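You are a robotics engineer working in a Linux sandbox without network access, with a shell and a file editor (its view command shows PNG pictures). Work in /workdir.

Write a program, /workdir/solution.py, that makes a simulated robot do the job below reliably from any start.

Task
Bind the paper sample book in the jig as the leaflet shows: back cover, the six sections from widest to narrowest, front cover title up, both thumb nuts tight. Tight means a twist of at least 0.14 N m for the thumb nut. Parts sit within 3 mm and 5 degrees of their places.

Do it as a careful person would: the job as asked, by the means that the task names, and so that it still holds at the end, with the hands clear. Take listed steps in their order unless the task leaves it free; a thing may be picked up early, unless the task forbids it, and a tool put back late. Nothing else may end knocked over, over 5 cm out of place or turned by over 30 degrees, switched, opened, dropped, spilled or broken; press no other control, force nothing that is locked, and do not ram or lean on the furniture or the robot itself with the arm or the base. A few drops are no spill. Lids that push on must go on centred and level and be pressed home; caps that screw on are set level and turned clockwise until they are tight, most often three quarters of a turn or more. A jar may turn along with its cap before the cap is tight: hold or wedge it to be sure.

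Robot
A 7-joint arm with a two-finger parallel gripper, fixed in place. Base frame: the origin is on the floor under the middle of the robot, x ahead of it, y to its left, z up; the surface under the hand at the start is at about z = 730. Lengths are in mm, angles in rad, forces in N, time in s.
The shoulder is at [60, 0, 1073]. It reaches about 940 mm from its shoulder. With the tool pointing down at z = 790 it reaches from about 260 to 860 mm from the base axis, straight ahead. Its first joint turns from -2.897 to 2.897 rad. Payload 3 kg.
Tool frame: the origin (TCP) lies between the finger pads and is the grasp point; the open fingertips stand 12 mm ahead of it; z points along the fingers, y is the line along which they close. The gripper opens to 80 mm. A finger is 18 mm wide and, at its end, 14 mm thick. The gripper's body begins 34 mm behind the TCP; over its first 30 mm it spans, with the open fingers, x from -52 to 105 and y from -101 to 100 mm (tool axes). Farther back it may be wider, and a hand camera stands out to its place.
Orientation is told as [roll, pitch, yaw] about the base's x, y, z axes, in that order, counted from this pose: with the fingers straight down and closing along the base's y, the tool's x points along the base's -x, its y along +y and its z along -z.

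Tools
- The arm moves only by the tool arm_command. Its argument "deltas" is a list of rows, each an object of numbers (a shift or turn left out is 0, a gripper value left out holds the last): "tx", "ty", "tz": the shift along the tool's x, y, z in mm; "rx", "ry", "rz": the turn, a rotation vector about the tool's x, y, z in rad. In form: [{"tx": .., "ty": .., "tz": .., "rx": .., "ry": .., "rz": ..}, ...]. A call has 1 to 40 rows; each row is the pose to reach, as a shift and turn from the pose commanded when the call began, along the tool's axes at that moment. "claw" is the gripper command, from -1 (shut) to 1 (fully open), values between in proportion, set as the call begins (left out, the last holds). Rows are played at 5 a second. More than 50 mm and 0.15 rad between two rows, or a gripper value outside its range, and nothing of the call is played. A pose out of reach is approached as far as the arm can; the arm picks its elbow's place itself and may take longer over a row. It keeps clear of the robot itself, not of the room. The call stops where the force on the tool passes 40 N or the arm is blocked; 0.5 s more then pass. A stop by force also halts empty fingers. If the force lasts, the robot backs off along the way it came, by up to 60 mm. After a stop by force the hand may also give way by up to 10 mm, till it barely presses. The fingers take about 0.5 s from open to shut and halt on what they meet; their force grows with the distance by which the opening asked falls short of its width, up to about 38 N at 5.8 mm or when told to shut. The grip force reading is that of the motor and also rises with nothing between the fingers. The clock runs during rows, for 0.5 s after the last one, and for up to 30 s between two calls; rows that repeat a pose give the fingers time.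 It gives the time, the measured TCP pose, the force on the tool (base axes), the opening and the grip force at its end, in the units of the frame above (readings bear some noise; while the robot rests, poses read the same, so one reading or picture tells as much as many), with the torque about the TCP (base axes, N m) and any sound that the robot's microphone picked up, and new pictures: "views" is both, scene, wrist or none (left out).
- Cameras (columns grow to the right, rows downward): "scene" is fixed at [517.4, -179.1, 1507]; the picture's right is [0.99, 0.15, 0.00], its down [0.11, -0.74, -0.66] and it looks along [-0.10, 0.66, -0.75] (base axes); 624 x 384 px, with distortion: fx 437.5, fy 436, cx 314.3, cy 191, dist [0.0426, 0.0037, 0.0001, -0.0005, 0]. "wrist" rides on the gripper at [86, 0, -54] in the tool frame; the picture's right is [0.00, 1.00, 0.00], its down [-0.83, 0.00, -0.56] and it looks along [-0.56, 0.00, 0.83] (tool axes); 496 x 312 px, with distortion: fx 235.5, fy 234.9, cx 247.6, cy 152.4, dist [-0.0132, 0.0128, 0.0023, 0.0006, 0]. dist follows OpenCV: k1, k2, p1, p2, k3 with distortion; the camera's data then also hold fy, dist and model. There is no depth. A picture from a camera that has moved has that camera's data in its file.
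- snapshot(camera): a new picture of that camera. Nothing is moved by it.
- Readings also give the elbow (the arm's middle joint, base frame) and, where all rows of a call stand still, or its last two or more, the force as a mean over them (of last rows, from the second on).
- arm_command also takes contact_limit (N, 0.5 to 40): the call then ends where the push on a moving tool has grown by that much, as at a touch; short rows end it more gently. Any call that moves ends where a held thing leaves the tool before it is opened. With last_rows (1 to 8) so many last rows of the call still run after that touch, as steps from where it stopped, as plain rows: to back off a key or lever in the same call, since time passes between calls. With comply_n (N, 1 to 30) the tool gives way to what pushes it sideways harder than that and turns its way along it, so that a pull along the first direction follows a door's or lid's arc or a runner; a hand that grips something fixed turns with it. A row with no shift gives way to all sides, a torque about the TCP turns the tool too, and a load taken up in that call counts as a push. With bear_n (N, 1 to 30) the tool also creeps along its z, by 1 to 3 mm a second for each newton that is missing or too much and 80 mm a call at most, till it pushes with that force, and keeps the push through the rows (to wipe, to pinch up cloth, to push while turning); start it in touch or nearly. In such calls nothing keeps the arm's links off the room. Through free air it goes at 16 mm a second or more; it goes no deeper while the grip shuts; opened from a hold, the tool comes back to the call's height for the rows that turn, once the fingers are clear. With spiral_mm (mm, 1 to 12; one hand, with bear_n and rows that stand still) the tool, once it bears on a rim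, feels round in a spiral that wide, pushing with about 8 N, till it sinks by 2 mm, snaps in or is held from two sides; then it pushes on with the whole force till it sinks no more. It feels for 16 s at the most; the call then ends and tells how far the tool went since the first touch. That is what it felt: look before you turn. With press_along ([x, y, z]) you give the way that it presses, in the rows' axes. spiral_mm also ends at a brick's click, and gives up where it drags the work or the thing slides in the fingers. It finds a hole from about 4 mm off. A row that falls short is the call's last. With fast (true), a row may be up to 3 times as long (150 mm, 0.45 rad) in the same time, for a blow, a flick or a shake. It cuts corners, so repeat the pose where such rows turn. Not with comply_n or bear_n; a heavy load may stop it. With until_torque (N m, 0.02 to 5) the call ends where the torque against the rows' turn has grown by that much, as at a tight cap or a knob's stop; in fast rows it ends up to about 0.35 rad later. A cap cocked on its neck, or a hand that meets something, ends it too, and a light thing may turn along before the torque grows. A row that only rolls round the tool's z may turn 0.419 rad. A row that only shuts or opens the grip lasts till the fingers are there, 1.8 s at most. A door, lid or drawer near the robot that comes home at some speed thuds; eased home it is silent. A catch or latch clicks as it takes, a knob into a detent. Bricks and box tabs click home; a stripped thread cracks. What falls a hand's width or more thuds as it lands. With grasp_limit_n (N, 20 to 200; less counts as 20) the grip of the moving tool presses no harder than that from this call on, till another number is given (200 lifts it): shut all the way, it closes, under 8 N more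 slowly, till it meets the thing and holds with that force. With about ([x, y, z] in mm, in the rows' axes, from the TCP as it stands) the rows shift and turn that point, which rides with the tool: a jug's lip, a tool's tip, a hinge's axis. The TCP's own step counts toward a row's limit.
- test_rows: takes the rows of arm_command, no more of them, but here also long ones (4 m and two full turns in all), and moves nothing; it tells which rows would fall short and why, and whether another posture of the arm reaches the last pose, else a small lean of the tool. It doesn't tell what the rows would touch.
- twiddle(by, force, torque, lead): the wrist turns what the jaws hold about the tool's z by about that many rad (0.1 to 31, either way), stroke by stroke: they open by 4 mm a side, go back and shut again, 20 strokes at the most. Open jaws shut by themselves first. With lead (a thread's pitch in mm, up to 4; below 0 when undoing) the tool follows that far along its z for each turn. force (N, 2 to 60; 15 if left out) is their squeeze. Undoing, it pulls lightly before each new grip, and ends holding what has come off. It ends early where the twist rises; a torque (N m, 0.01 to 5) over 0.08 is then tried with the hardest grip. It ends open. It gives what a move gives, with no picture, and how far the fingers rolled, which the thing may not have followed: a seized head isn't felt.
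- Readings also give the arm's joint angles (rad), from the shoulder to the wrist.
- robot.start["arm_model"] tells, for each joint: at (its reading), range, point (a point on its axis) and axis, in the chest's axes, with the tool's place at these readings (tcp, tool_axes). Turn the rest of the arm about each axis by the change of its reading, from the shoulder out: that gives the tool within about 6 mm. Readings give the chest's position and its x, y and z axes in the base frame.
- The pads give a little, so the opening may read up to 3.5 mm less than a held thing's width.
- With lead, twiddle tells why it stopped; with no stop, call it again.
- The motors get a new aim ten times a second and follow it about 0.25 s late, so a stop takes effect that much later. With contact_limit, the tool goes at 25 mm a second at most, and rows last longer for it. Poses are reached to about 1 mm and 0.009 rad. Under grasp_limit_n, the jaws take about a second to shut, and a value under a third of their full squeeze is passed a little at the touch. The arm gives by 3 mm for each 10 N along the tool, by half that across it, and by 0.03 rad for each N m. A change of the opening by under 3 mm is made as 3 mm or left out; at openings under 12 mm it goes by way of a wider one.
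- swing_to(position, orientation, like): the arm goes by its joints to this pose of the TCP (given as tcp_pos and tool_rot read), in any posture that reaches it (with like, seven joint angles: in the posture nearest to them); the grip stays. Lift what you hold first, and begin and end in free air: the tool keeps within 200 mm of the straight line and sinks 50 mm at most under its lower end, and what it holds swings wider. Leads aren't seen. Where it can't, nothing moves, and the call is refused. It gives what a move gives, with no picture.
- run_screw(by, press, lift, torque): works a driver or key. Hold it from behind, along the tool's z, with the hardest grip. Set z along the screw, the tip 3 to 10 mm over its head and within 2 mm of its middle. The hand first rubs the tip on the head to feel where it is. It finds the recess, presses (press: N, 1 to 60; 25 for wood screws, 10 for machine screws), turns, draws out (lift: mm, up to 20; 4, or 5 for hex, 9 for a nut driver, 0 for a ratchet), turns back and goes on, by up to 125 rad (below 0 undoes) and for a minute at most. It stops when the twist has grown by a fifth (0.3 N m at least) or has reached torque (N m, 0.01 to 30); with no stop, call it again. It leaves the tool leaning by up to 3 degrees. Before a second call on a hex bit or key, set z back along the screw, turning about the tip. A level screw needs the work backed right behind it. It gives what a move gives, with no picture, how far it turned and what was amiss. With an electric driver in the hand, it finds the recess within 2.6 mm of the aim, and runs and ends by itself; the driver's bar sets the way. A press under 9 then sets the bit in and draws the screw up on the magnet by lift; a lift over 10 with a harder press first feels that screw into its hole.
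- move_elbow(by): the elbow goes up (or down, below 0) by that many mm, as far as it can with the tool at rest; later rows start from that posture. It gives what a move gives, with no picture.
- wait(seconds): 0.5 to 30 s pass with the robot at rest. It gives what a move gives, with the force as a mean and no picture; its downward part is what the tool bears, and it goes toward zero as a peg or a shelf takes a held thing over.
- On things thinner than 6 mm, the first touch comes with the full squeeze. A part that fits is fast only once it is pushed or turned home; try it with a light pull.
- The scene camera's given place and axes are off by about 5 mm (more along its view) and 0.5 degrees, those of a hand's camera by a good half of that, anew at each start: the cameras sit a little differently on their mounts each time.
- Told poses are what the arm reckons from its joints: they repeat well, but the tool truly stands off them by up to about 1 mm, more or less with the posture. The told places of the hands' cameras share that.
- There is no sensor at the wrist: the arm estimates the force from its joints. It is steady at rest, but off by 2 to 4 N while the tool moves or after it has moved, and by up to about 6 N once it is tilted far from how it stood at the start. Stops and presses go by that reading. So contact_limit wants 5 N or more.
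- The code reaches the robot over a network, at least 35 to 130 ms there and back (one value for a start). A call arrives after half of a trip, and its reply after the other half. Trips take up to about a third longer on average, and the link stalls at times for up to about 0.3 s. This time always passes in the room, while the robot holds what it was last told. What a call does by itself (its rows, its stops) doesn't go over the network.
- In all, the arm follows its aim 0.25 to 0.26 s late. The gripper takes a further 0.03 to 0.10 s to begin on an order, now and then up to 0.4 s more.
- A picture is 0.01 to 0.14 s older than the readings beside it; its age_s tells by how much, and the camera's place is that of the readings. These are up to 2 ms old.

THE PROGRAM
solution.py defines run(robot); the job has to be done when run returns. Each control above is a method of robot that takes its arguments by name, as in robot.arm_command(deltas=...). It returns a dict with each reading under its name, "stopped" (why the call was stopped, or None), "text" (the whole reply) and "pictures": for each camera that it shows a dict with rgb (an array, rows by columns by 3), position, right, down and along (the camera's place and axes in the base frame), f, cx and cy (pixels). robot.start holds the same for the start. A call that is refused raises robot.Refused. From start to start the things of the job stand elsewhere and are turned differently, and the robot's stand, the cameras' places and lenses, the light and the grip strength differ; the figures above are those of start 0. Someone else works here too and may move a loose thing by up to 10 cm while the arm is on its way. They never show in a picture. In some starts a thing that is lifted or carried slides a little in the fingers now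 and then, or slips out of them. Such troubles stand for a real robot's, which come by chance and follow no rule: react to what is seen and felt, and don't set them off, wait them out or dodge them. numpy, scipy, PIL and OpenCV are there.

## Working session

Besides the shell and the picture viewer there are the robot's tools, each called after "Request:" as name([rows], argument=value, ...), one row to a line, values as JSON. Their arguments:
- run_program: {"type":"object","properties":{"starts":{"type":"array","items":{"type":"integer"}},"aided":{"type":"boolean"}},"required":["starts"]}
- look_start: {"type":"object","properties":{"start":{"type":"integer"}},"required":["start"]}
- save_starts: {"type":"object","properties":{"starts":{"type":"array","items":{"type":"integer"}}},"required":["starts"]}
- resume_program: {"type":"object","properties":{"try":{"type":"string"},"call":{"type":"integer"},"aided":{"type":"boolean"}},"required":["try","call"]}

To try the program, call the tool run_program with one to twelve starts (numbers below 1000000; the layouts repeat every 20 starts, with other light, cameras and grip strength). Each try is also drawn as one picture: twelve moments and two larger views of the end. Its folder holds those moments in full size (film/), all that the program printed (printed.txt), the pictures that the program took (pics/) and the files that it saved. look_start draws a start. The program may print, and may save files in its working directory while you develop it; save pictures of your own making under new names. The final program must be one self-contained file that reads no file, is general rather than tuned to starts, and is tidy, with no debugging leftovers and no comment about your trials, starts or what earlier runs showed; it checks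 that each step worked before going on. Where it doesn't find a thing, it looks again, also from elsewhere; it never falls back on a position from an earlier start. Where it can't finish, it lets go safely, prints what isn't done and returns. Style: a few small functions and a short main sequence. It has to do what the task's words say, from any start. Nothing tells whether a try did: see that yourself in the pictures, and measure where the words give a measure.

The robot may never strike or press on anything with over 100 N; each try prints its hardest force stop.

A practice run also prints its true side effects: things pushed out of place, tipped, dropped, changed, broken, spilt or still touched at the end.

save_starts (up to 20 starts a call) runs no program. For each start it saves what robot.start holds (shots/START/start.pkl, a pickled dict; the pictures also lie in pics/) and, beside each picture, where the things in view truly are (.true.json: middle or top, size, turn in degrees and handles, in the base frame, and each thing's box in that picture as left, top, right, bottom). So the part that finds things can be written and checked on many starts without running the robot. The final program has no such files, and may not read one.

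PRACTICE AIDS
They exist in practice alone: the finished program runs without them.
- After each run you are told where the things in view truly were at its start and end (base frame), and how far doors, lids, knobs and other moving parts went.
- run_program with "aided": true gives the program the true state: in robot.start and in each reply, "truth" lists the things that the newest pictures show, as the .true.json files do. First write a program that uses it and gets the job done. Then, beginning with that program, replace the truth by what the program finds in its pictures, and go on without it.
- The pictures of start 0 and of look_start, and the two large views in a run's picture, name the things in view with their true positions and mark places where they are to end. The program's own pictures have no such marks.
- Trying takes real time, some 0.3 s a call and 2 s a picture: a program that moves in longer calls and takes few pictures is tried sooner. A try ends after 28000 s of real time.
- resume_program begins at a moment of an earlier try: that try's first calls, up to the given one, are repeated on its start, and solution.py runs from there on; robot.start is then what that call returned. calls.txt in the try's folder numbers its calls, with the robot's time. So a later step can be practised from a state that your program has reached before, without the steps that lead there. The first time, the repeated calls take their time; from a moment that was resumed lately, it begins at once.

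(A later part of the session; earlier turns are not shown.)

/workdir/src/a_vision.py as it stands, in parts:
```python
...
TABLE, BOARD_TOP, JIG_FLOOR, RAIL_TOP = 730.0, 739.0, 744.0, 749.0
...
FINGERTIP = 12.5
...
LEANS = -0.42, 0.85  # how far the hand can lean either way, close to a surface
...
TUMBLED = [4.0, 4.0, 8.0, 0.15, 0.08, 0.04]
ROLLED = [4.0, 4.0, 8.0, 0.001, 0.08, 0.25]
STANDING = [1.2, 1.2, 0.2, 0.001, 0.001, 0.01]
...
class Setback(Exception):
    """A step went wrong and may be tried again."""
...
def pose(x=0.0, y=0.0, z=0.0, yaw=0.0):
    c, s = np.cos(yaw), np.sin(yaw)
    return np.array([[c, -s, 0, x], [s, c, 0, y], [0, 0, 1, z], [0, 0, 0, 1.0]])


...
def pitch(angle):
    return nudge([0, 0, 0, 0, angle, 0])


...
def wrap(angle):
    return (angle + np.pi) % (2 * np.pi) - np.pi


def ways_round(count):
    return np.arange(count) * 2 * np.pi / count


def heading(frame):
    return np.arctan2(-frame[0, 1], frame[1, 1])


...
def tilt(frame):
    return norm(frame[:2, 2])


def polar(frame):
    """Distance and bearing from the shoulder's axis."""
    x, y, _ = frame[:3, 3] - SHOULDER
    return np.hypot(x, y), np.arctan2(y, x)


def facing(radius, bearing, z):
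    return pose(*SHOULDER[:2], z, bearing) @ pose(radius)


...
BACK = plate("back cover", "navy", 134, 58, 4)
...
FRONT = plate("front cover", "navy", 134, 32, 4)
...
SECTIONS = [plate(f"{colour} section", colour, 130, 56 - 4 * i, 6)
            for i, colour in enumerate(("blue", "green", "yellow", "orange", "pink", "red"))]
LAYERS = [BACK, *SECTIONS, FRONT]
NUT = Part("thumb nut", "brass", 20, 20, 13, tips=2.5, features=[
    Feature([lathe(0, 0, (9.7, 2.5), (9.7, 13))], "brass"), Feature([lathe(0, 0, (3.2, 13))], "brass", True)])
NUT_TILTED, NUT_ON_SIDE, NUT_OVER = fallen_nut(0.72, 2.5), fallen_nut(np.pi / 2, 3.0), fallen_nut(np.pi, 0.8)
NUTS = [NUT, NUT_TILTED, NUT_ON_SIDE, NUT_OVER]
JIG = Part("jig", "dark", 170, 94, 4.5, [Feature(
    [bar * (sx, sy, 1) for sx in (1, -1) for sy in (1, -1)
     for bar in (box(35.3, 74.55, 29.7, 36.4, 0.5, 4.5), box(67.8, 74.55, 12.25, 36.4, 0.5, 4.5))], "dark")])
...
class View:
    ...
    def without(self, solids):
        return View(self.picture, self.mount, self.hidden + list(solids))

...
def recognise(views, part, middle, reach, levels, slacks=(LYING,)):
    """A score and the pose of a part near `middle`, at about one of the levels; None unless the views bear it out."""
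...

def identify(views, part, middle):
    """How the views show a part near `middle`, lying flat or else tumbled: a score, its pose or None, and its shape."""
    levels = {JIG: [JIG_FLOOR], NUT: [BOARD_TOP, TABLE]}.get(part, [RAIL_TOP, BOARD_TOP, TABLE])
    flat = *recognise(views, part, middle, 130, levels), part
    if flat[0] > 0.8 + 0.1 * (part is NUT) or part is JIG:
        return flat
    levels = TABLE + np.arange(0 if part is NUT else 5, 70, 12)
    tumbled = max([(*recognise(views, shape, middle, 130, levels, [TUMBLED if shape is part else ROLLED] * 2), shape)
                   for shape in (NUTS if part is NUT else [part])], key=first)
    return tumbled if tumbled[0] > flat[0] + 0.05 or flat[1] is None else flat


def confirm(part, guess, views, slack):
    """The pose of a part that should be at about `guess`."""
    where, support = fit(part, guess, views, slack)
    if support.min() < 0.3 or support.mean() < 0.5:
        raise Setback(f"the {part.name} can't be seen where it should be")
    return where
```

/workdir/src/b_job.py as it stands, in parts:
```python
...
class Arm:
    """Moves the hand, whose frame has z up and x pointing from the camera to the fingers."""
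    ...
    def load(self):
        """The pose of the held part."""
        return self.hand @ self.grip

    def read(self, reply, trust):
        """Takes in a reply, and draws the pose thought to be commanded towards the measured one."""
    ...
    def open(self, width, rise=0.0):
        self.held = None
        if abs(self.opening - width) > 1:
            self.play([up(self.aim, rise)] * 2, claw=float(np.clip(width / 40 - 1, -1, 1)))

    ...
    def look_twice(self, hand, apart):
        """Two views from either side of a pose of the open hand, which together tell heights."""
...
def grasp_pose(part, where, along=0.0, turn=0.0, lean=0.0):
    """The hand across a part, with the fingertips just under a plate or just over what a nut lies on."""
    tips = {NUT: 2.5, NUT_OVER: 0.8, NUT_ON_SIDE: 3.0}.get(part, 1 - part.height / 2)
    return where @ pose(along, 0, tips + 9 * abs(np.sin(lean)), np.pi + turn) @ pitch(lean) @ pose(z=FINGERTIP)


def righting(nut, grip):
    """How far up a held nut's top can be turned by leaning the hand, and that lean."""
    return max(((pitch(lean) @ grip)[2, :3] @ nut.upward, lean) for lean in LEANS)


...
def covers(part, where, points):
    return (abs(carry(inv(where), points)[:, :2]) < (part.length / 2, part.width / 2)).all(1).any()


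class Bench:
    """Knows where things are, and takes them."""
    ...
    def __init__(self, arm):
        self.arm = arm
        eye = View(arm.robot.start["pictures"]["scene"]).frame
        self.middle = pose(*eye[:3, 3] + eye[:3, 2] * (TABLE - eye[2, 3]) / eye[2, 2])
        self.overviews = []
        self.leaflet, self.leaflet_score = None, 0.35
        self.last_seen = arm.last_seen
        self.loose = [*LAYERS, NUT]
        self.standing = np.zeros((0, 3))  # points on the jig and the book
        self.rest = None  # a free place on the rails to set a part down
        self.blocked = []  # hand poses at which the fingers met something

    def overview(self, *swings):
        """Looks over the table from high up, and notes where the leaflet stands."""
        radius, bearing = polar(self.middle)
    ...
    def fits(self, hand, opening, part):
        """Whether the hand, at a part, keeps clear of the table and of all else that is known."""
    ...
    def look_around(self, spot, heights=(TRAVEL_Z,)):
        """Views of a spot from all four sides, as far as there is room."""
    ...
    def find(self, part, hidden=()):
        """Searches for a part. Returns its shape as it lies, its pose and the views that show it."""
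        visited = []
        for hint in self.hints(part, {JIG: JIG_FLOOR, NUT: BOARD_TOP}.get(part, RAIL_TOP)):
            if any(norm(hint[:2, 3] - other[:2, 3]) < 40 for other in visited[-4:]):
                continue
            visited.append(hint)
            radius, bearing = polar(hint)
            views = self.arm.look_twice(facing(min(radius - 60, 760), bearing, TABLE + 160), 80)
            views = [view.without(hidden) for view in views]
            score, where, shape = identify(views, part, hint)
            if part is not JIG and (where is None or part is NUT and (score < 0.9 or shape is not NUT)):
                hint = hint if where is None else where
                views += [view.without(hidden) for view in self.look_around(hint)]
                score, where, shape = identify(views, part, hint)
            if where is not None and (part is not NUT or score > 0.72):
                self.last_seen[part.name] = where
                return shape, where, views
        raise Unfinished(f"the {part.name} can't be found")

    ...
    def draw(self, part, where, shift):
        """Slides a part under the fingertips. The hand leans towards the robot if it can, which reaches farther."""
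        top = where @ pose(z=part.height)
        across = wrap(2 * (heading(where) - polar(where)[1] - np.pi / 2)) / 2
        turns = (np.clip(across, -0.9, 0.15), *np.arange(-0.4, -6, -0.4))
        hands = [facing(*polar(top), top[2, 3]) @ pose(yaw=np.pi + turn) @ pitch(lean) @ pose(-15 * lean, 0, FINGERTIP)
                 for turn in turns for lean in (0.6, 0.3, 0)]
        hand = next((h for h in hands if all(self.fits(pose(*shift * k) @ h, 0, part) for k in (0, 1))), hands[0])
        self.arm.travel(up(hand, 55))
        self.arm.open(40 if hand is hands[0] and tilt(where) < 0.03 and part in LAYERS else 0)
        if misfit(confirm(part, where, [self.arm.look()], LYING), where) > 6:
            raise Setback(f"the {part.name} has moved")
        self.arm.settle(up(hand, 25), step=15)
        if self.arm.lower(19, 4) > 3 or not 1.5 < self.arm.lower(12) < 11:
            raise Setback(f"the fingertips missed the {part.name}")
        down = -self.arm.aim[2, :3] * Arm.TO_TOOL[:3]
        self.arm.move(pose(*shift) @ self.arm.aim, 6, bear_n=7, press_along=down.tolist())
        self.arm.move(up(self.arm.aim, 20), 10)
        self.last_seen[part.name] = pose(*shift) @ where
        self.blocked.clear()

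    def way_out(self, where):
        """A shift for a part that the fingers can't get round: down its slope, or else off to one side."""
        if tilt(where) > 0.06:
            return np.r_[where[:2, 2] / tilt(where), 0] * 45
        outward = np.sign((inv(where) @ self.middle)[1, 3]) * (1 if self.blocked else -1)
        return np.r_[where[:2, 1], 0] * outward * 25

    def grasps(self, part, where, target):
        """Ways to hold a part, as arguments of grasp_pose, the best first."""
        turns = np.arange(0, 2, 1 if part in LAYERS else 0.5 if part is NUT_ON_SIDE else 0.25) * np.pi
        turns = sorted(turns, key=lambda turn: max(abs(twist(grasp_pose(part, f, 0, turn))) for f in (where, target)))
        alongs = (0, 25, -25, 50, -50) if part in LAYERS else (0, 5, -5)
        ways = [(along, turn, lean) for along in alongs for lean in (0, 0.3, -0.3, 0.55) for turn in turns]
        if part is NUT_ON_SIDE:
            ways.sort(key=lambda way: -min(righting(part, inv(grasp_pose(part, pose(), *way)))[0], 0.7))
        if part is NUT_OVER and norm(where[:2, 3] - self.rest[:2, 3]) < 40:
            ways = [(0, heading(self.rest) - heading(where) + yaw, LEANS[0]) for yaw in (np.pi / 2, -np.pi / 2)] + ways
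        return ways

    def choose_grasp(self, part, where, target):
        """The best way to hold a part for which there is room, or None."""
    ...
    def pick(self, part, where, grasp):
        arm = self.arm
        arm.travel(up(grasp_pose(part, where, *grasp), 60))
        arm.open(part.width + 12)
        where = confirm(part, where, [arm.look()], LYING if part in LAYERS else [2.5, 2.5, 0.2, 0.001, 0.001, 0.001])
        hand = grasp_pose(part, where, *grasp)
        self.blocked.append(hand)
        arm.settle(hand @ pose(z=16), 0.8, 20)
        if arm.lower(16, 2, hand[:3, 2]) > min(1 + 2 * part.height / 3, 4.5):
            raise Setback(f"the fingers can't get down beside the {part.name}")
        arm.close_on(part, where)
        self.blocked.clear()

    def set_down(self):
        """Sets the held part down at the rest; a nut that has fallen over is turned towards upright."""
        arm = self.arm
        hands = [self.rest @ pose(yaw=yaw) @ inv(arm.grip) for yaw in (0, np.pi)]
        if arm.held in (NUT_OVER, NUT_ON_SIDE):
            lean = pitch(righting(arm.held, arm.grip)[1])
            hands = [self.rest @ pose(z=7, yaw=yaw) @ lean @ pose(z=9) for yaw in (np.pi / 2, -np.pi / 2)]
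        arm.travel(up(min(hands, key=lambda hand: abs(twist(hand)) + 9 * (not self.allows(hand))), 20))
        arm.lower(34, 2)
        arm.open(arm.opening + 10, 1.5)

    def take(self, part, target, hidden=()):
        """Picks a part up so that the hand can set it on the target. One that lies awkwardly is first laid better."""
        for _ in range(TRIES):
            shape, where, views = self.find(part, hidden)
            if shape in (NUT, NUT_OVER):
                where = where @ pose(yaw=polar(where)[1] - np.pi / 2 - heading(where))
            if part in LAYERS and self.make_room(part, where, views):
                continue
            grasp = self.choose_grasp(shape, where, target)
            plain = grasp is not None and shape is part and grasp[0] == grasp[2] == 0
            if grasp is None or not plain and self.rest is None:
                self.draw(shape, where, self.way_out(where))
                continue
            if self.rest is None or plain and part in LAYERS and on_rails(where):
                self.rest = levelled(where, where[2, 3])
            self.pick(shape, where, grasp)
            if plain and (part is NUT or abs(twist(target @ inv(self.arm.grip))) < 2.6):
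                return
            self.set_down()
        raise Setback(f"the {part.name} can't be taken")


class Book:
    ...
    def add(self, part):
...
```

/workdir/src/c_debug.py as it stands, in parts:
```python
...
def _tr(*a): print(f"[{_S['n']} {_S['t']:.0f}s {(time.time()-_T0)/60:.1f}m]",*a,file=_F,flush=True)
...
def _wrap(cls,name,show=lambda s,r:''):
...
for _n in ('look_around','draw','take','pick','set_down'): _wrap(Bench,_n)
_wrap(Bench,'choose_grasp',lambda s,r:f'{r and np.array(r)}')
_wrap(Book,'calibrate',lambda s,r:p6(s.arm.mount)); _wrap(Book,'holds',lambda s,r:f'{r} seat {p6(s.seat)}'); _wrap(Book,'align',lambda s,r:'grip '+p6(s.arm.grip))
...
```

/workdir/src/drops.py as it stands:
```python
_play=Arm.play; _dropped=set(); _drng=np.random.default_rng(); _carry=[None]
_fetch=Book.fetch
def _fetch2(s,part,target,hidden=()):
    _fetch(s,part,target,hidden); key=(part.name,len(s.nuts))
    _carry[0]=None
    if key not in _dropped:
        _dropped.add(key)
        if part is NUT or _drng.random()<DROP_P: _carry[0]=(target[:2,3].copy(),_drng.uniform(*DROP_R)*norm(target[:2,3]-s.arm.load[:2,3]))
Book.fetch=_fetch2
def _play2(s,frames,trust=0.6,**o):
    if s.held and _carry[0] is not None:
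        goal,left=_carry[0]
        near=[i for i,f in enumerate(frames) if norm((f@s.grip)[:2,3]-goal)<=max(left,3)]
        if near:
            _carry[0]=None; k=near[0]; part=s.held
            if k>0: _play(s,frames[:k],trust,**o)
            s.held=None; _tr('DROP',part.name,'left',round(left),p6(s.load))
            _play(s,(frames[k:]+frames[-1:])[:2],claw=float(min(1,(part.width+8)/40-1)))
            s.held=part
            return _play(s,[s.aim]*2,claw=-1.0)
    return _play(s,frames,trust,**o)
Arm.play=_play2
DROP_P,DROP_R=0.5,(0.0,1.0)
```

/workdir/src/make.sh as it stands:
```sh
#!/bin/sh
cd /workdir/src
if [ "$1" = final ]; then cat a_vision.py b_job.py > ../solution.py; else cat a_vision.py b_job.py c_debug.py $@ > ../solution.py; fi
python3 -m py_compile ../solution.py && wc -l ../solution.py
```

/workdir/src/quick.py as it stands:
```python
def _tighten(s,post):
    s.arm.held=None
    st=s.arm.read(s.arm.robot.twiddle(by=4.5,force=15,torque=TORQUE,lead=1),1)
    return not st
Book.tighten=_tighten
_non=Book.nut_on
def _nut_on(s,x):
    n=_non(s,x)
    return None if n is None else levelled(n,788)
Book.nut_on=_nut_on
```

```bash
cd /workdir/src; python3 - <<'E'
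def rep(s,old,new,n=1):
    assert s.count(old)==n,(old,s.count(old)); return s.replace(old,new)
a=open('a_vision.py').read()
a=rep(a,"ROLLED = [4.0, 4.0, 8.0, 0.001, 0.08, 0.25]","ROLLED = [4.0, 4.0, 8.0, 0.001, 0.001, 0.25]")
i=a.index("def identify("); j=a.index("def confirm(")
a=a[:i]+'''def identify(views, part, middle, reach):
    """How the views show a part near `middle`, lying flat or else tumbled: a score, its pose or None, and its shape."""
    levels = {JIG: [JIG_FLOOR], NUT: [BOARD_TOP, TABLE]}.get(part, [RAIL_TOP, BOARD_TOP, TABLE])
    options = [(*recognise(views, part, middle, reach, levels), part)]
    if part is not JIG and options[0][0] < (0.9 if part is NUT else 0.8):
        levels = TABLE + np.arange(0 if part is NUT else 5, 70, 12)
        score, where = recognise(views, part, middle, reach, levels, [TUMBLED] * 2)
        options.append((score - 0.06, where, part))
        if part is NUT:
            options += [(*recognise(views, shape, middle, reach, levels, [ROLLED]), shape) for shape in NUTS]
    return max(options, key=lambda option: (option[1] is not None, option[0]))


'''+a[j:]
open('a_vision.py','w').write(a)
b=open('b_job.py').read()
b=rep(b,'''    tips = {NUT: 2.5, NUT_OVER: 0.8, NUT_ON_SIDE: 3.0}.get(part, 1 - part.height / 2)
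    return where @ pose(along, 0, tips + 9''','''    return where @ pose(along, 0, part.tips + 9''')
b=rep(b,"@ nut.upward, lean) for lean in LEANS)","@ nut.upward, lean) for lean in np.linspace(*LEANS, 9))")
b=rep(b,'''            views = self.arm.look_twice(facing(min(radius - 60, 760), bearing, TABLE + 160), 80)
''','''            reach = 130 if self.leaflet is None else np.clip(-(inv(self.leaflet) @ hint)[1, 3], 40, 130)
            views = self.arm.look_twice(facing(min(radius - 60, 760), bearing, TABLE + 160), 80)
''')
b=rep(b,"identify(views, part, hint)","identify(views, part, hint, reach)",2)
b=rep(b,'''                hint = hint if where is None else where
                views += [view.without(hidden) for view in self.look_around(hint)]
''','''                views += [view.without(hidden) for view in self.look_around(hint if where is None else where)]
''')
b=rep(b,'''for k in (0, 1))), hands[0])
''','''for k in (0, 1))), None)
        if hand is None:
            raise Setback(f"there is no room to reach the {part.name}")
''')
i=b.index("    def way_out("); j=b.index("    def grasps(")
b=b[:i]+'''    def way_out(self, part, where, target):
        """A slide for a part that the fingers can't get round: down its slope, or else to where there is room."""
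        if tilt(where) > 0.06:
            return np.r_[where[:2, 2] / tilt(where), 0] * 45
        walls = self.standing[self.standing[:, 2] > where[2, 3] + 2]
        for distance in (30, 55):
            for yaw in self.chance.permutation(ways_round(12)):
                shift = pose(yaw=yaw)[:3, 0] * distance
                clear = not any(covers(part, pose(*shift * k) @ where, walls) for k in (0.3, 0.6, 1))
                if clear and self.choose_grasp(part, pose(*shift) @ where, target):
                    return shift
        raise Setback(f"there is no room round the {part.name}")

'''+b[j:]
b=rep(b,"self.draw(shape, where, self.way_out(where))","self.draw(shape, where, self.way_out(shape, where, target))")
b=rep(b,'''met something

    def overview''','''met something
        self.chance = np.random.default_rng(0)

    def overview''')
b=rep(b,"turns = np.arange(0, 2, 1 if part in LAYERS else 0.5 if part is NUT_ON_SIDE else 0.25) * np.pi","turns = ways_round({NUT: 8, NUT_OVER: 8, NUT_ON_SIDE: 4}.get(part, 2))")
b=rep(b,"for lean in (0, 0.3, -0.3, 0.55) for turn in turns]","for lean in (0, 0.15, -0.15, 0.3, -0.3, 0.55) for turn in turns]")
b=rep(b,"        if part is NUT_ON_SIDE:\n","        if part in (NUT_TILTED, NUT_ON_SIDE):\n")
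b=rep(b,"*way)))[0], 0.7))","*way)))[0], 0.83))")
b=rep(b,"> min(1 + 2 * part.height / 3, 4.5):","> (1.2 + 0.6 * part.height if part in LAYERS else 2.5):")
b=rep(b,"if arm.held in (NUT_OVER, NUT_ON_SIDE):","if arm.held in NUTS[1:]:")
open('b_job.py','w').write(b)
c=open('c_debug.py').read()
c=rep(c,"_wrap(Bench,'choose_grasp',lambda s,r:f'{r and np.array(r)}')","_pick=Bench.pick\ndef _pick2(s,p,w,g):\n    if np.any(np.array(g)[[0,2]]): _tr('  grasp',np.array(g))\n    return _pick(s,p,w,g)\nBench.pick=_pick2\n_wrap(Bench,'way_out',lambda s,r:f'{r}')")
open('c_debug.py','w').write(c)
E
./make.sh; cd /workdir/dev; cat > d1.py <<'E'
import sys,glob,re,json,pickle
exec(open('/workdir/src/a_vision.py').read()+open('/workdir/src/b_job.py').read())
from dbg import p6
class R: start=pickle.load(open('/workdir/shots/0/start.pkl','rb'))
N={'back cover':BACK,'front cover':FRONT,**{f'{s.colour} paper section':s for s in SECTIONS}}
seen=set()
for f in sorted(glob.glob('/workdir/runs/01[2-5]*/trace.txt')):
    s=int(re.search(r'start(\d+)',f)[1])%20
    L=re.findall(r'-> overview .*\[(\S+) (\S+) \S+ r\S+ p\S+ y(\S+)\]',open(f).read())
    if not L or s in seen: continue
    seen.add(s); x,y,a=map(float,L[min(1,len(L)-1)])
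    arm=Arm(R); b=Bench(arm); b.leaflet=pose(x,y,730,np.radians(a)); W={}
    for t in json.load(open(f'/workdir/shots/{s}/pics/000_scene.true.json')):
        if t['name'] in N: W[N[t['name']]]=b.last_seen[N[t['name']].name]=pose(*t['centre'][:2],749,np.radians(t['yaw']))
        if 'nut' in t['name']: b.last_seen['thumb nut']=pose(*t['centre'][:2],739)
    out=[]
    for part,where in W.items():
        top = where @ pose(z=part.height)
        across = wrap(2 * (heading(where) - polar(where)[1] - np.pi / 2)) / 2
        turns = (np.clip(across, -0.9, 0.15), *np.arange(-0.4, -6, -0.4))
        hands = [facing(*polar(top), top[2, 3]) @ pose(yaw=np.pi + turn) @ pitch(lean) @ pose(-15 * lean, 0, FINGERTIP) for turn in turns for lean in (0.6, 0.3, 0)]
        shift=-where[:3,1]*60
        out.append((part.name[:3],next((i for i,h in enumerate(hands) if all(b.fits(pose(*shift * k) @ h, 0, part) for k in (0, 1))), None)))
    print(s,[o for o in out if o[1]!=0])
E
python3 d1.py
```

```text
1197 ../solution.pyTraceback (most recent call last):
  File "/workdir/dev/d1.py", line 14, in <module>
    if t['name'] in N: W[N[t['name']]]=b.last_seen[N[t['name']].name]=pose(*t['centre'][:2],749,np.radians(t['yaw']))
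       ~^^^^^^^^
TypeError: string indices must be integers, not 'str'
```

```bash
cd /workdir/dev; python3 -c "
import json; print(list(json.load(open('/workdir/shots/0/pics/000_scene.true.json'))))"; sed -i "s/000_scene.true.json')):/000_scene.true.json'))['things']:/" d1.py; python3 d1.py
```

```text
['time_s', 'things']
1 []
2 []
3 [('fro', 2)]
4 []
0 []
5 []
6 []
8 [('fro', 2)]
10 []
13 []
15 [('fro', 1)]
17 []
9 [('gre', 3)]
12 [('fro', 1)]
```

```bash
cd /workdir/src; sed -i 's/DROP_P,DROP_R=0.5,(0.0,1.0)/DROP_P,DROP_R=0.4,(0.0,0.8)/' drops.py; ./make.sh quick.py drops.py
```

```text
1230 ../solution.py
```

Request:
run_program(starts=[57,42,47,58], aided=true)

```text
start 57: the program ran to its end; ended at 1631 s after 888 calls; force stops 5, the hardest at 48 N; side effects: none; picture: runs/016_start57/film.png
truly, at the start (base frame, mm): binding jig middle [367.0, 439.0, 739.0], turned -168.0 degrees; back cover middle [131.0, 518.0, 775.0], turned -44.0 degrees; blue paper section middle [583.0, 272.0, 752.0], turned -63.0 degrees; green paper section middle [295.0, 686.0, 752.0], turned -44.0 degrees; yellow paper section middle [190.0, 579.0, 752.0], turned -44.0 degrees; orange paper section middle [453.0, 206.0, 752.0], turned -63.0 degrees; pink paper section middle [654.0, 309.0, 752.0], turned -63.0 degrees; red paper section middle [242.0, 632.0, 752.0], turned -44.0 degrees; front cover middle [515.0, 238.0, 751.0], turned -63.0 degrees; thumb nut middle [266.0, 520.0, 745.0], turned -44.0 degrees; thumb nut middle [491.0, 333.0, 745.0], turned -63.0 degrees; left paper board middle [226.0, 587.0, 739.0], turned -44.0 degrees
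truly, at the end (base frame, mm): binding jig middle [319.0, 474.0, 739.0], turned -138.0 degrees; back cover middle [509.0, 295.0, 779.0], turned 108.0 degrees; blue paper section middle [510.0, 292.0, 759.0], turned 108.0 degrees; green paper section middle [508.0, 292.0, 765.0], turned 108.0 degrees; yellow paper section middle [505.0, 293.0, 770.0], turned 108.0 degrees; orange paper section middle [502.0, 293.0, 776.0], turned 108.0 degrees; pink paper section middle [500.0, 292.0, 782.0], turned 108.0 degrees; red paper section middle [497.0, 292.0, 788.0], turned 108.0 degrees; front cover middle [495.0, 291.0, 792.0], turned 108.0 degrees; thumb nut middle [499.0, 253.0, 810.0], turned -118.0 degrees; left paper board middle [225.0, 587.0, 739.0], turned -45.0 degrees; sample book leaflet middle [590.0, 633.0, 863.0], turned -45.0 degrees; right paper board middle [543.0, 273.0, 739.0], turned -63.0 degrees
Setback: the green section slipped out of the fingers
Setback: the yellow section slipped out of the fingers
Setback: the orange section slipped out of the fingers
Setback: the pink section slipped out of the fingers
Setback: the thumb nut slipped out of the fingers
Setback: the thumb nut slipped out of the fingers
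Setback: the thumb nut can't be seen where it should be
Setback: the hand was stopped on its way
Setback: the thumb nut can't be seen where it should be
Setback: the hand was stopped on its way
Setback: the thumb nut slipped out of the fingers
Setback: the posts can't be seen where it should be
Setback: the hand was stopped on its way
Setback: the thumb nut slipped out of the fingers
Setback: the posts can't be seen where it should be
Setback: the hand was stopped on its way
Setback: the posts can't be seen where it should be
Setback: the hand was stopped on its way
Stopped: a thumb nut isn't tight. Not done: thumb nut.

start 42: the program ran to its end; ended at 1982 s after 1099 calls; force stops 0; side effects: none; picture: runs/016_start42/film.png
truly, at the start (base frame, mm): binding jig middle [495.0, 537.0, 739.0], turned -45.0 degrees; back cover middle [226.0, 655.0, 775.0], turned -54.0 degrees; blue paper section middle [692.0, 362.0, 752.0], turned -50.0 degrees; green paper section middle [417.0, 792.0, 752.0], turned -54.0 degrees; yellow paper section middle [295.0, 704.0, 752.0], turned -54.0 degrees; orange paper section middle [580.0, 269.0, 752.0], turned -50.0 degrees; pink paper section middle [754.0, 413.0, 752.0], turned -50.0 degrees; red paper section middle [355.0, 747.0, 752.0], turned -54.0 degrees; front cover middle [634.0, 313.0, 751.0], turned -50.0 degrees; thumb nut middle [372.0, 633.0, 745.0], turned -85.0 degrees; thumb nut middle [589.0, 401.0, 745.0], turned -50.0 degrees; right paper board middle [653.0, 356.0, 739.0], turned -50.0 degrees
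truly, at the end (base frame, mm): binding jig middle [458.0, 586.0, 739.0], turned -56.0 degrees; back cover middle [596.0, 284.0, 762.0], turned 175.0 degrees; blue paper section middle [595.0, 273.0, 777.0], turned 175.0 degrees; green paper section middle [596.0, 278.0, 773.0], turned 175.0 degrees; yellow paper section middle [595.0, 283.0, 770.0], turned 175.0 degrees; orange paper section middle [596.0, 289.0, 767.0], turned 176.0 degrees; pink paper section middle [596.0, 295.0, 762.0], turned 176.0 degrees; red paper section middle [596.0, 300.0, 759.0], turned 175.0 degrees; front cover middle [597.0, 305.0, 756.0], turned 175.0 degrees; thumb nut middle [638.0, 314.0, 750.0], turned 121.0 degrees; thumb nut middle [452.0, 557.0, 750.0], turned 49.0 degrees; right paper board middle [654.0, 355.0, 739.0], turned -50.0 degrees; sample book leaflet middle [696.0, 739.0, 863.0], turned -45.0 degrees
Setback: the blue section slipped out of the fingers
Setback: the green section slipped out of the fingers
Setback: the green section slipped out of the fingers
Setback: the pink section slipped out of the fingers
Setback: the red section slipped out of the fingers
Setback: the fingers missed the red section
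Setback: the red section can't be seen where it should be
Setback: the front cover slipped out of the fingers
Setback: the front cover slipped out of the fingers
Setback: the thumb nut slipped out of the fingers
Setback: the thumb nut can't be seen where it should be
Setback: the thumb nut slipped out of the fingers
Setback: the thumb nut can't be seen where it should be
Setback: the thumb nut slipped out of the fingers
Setback: the thumb nut slipped out of the fingers
Setback: the fingers missed the thumb nut
Setback: the thumb nut can't be seen where it should be
Setback: the thumb nut slipped out of the fingers
Setback: the thumb nut can't be seen where it should be
Stopped: the thumb nut can't be found. Not done: thumb nut.

start 47: the program ran to its end; ended at 67 s after 57 calls; force stops 0; side effects: none; picture: runs/016_start47/film.png
truly, at the start (base frame, mm): binding jig middle [495.0, 537.0, 739.0], turned -45.0 degrees; back cover middle [251.0, 623.0, 775.0], turned -37.0 degrees; blue paper section middle [693.0, 391.0, 752.0], turned -49.0 degrees; green paper section middle [391.0, 812.0, 752.0], turned -37.0 degrees; yellow paper section middle [302.0, 691.0, 752.0], turned -37.0 degrees; orange paper section middle [583.0, 295.0, 752.0], turned -49.0 degrees; pink paper section middle [754.0, 443.0, 752.0], turned -49.0 degrees; red paper section middle [346.0, 751.0, 752.0], turned -37.0 degrees; front cover middle [636.0, 341.0, 751.0], turned -49.0 degrees; thumb nut middle [386.0, 643.0, 745.0], turned -37.0 degrees; thumb nut middle [590.0, 428.0, 745.0], turned -49.0 degrees; right paper board middle [655.0, 384.0, 739.0], turned -49.0 degrees
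truly, at the end (base frame, mm): binding jig middle [495.0, 537.0, 739.0], turned -45.0 degrees; back cover middle [251.0, 623.0, 775.0], turned -37.0 degrees; blue paper section middle [693.0, 391.0, 752.0], turned -49.0 degrees; green paper section middle [391.0, 812.0, 752.0], turned -37.0 degrees; yellow paper section middle [302.0, 691.0, 752.0], turned -37.0 degrees; orange paper section middle [583.0, 295.0, 752.0], turned -49.0 degrees; pink paper section middle [754.0, 443.0, 752.0], turned -49.0 degrees; red paper section middle [346.0, 751.0, 752.0], turned -37.0 degrees; front cover middle [636.0, 341.0, 751.0], turned -49.0 degrees; thumb nut middle [386.0, 643.0, 745.0], turned -37.0 degrees; thumb nut middle [590.0, 428.0, 745.0], turned -49.0 degrees; right paper board middle [655.0, 384.0, 739.0], turned -49.0 degrees; sample book leaflet middle [696.0, 739.0, 863.0], turned -45.0 degrees; left paper board middle [336.0, 704.0, 739.0], turned -37.0 degrees
Stopped: the jig can't be found. Not done: back cover, blue section, green section, yellow section, orange section, pink section, red section, front cover, thumb nut, thumb nut.

start 58: the program ran to its end; ended at 1016 s after 757 calls; force stops 0; side effects: none; picture: runs/016_start58/film.png
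truly, at the start (base frame, mm): binding jig middle [296.0, 578.0, 739.0], turned -108.0 degrees; back cover middle [64.0, 680.0, 775.0], turned -46.0 degrees; blue paper section middle [500.0, 402.0, 752.0], turned -50.0 degrees; green paper section middle [232.0, 844.0, 752.0], turned -46.0 degrees; yellow paper section middle [125.0, 740.0, 752.0], turned -46.0 degrees; orange paper section middle [388.0, 309.0, 752.0], turned -50.0 degrees; pink paper section middle [562.0, 453.0, 752.0], turned -50.0 degrees; red paper section middle [178.0, 791.0, 752.0], turned -46.0 degrees; front cover middle [442.0, 353.0, 751.0], turned -50.0 degrees; thumb nut middle [199.0, 678.0, 745.0], turned -46.0 degrees; thumb nut middle [387.0, 433.0, 745.0], turned -25.0 degrees; right paper board middle [461.0, 396.0, 739.0], turned -50.0 degrees; sample book leaflet middle [520.0, 774.0, 863.0], turned -45.0 degrees
truly, at the end (base frame, mm): binding jig middle [296.0, 578.0, 739.0], turned -108.0 degrees; back cover middle [297.0, 578.0, 770.0], turned -108.0 degrees; blue paper section middle [297.0, 578.0, 751.0], turned -108.0 degrees; green paper section middle [300.0, 577.0, 757.0], turned -108.0 degrees; yellow paper section middle [302.0, 576.0, 763.0], turned -108.0 degrees; orange paper section middle [303.0, 575.0, 769.0], turned -108.0 degrees; pink paper section middle [305.0, 576.0, 775.0], turned -108.0 degrees; red paper section middle [164.0, 605.0, 733.0], turned -137.0 degrees; front cover middle [452.0, 341.0, 751.0], turned -46.0 degrees; thumb nut middle [193.0, 681.0, 745.0], turned -47.0 degrees; thumb nut middle [393.0, 415.0, 745.0], turned -9.0 degrees; sample book leaflet middle [520.0, 774.0, 863.0], turned -45.0 degrees; right paper board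 middle [469.0, 383.0, 739.0], turned -46.0 degrees; left paper board middle [156.0, 751.0, 739.0], turned -47.0 degrees
Setback: the back cover slipped out of the fingers
Setback: the fingers can't get down beside the back cover
Setback: the fingers can't get down beside the back cover
Setback: the fingers can't get down beside the back cover
Setback: the orange section slipped out of the fingers
Setback: the fingers can't get down beside the orange section
Setback: the fingers can't get down beside the orange section
Setback: the fingers can't get down beside the orange section
Setback: the fingers can't get down beside the orange section
Setback: the pink section slipped out of the fingers
Setback: the red section slipped out of the fingers
Setback: the fingers can't get down beside the red section
Setback: the fingers can't get down beside the red section
Setback: the fingers can't get down beside the red section
Setback: the fingers can't get down beside the red section
Setback: the fingers can't get down beside the red section
Setback: the fingers can't get down beside the red section
Setback: the fingers can't get down beside the red section
Stopped: the red section isn't in its place. Not done: red section, front cover, thumb nut, thumb nut.
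```

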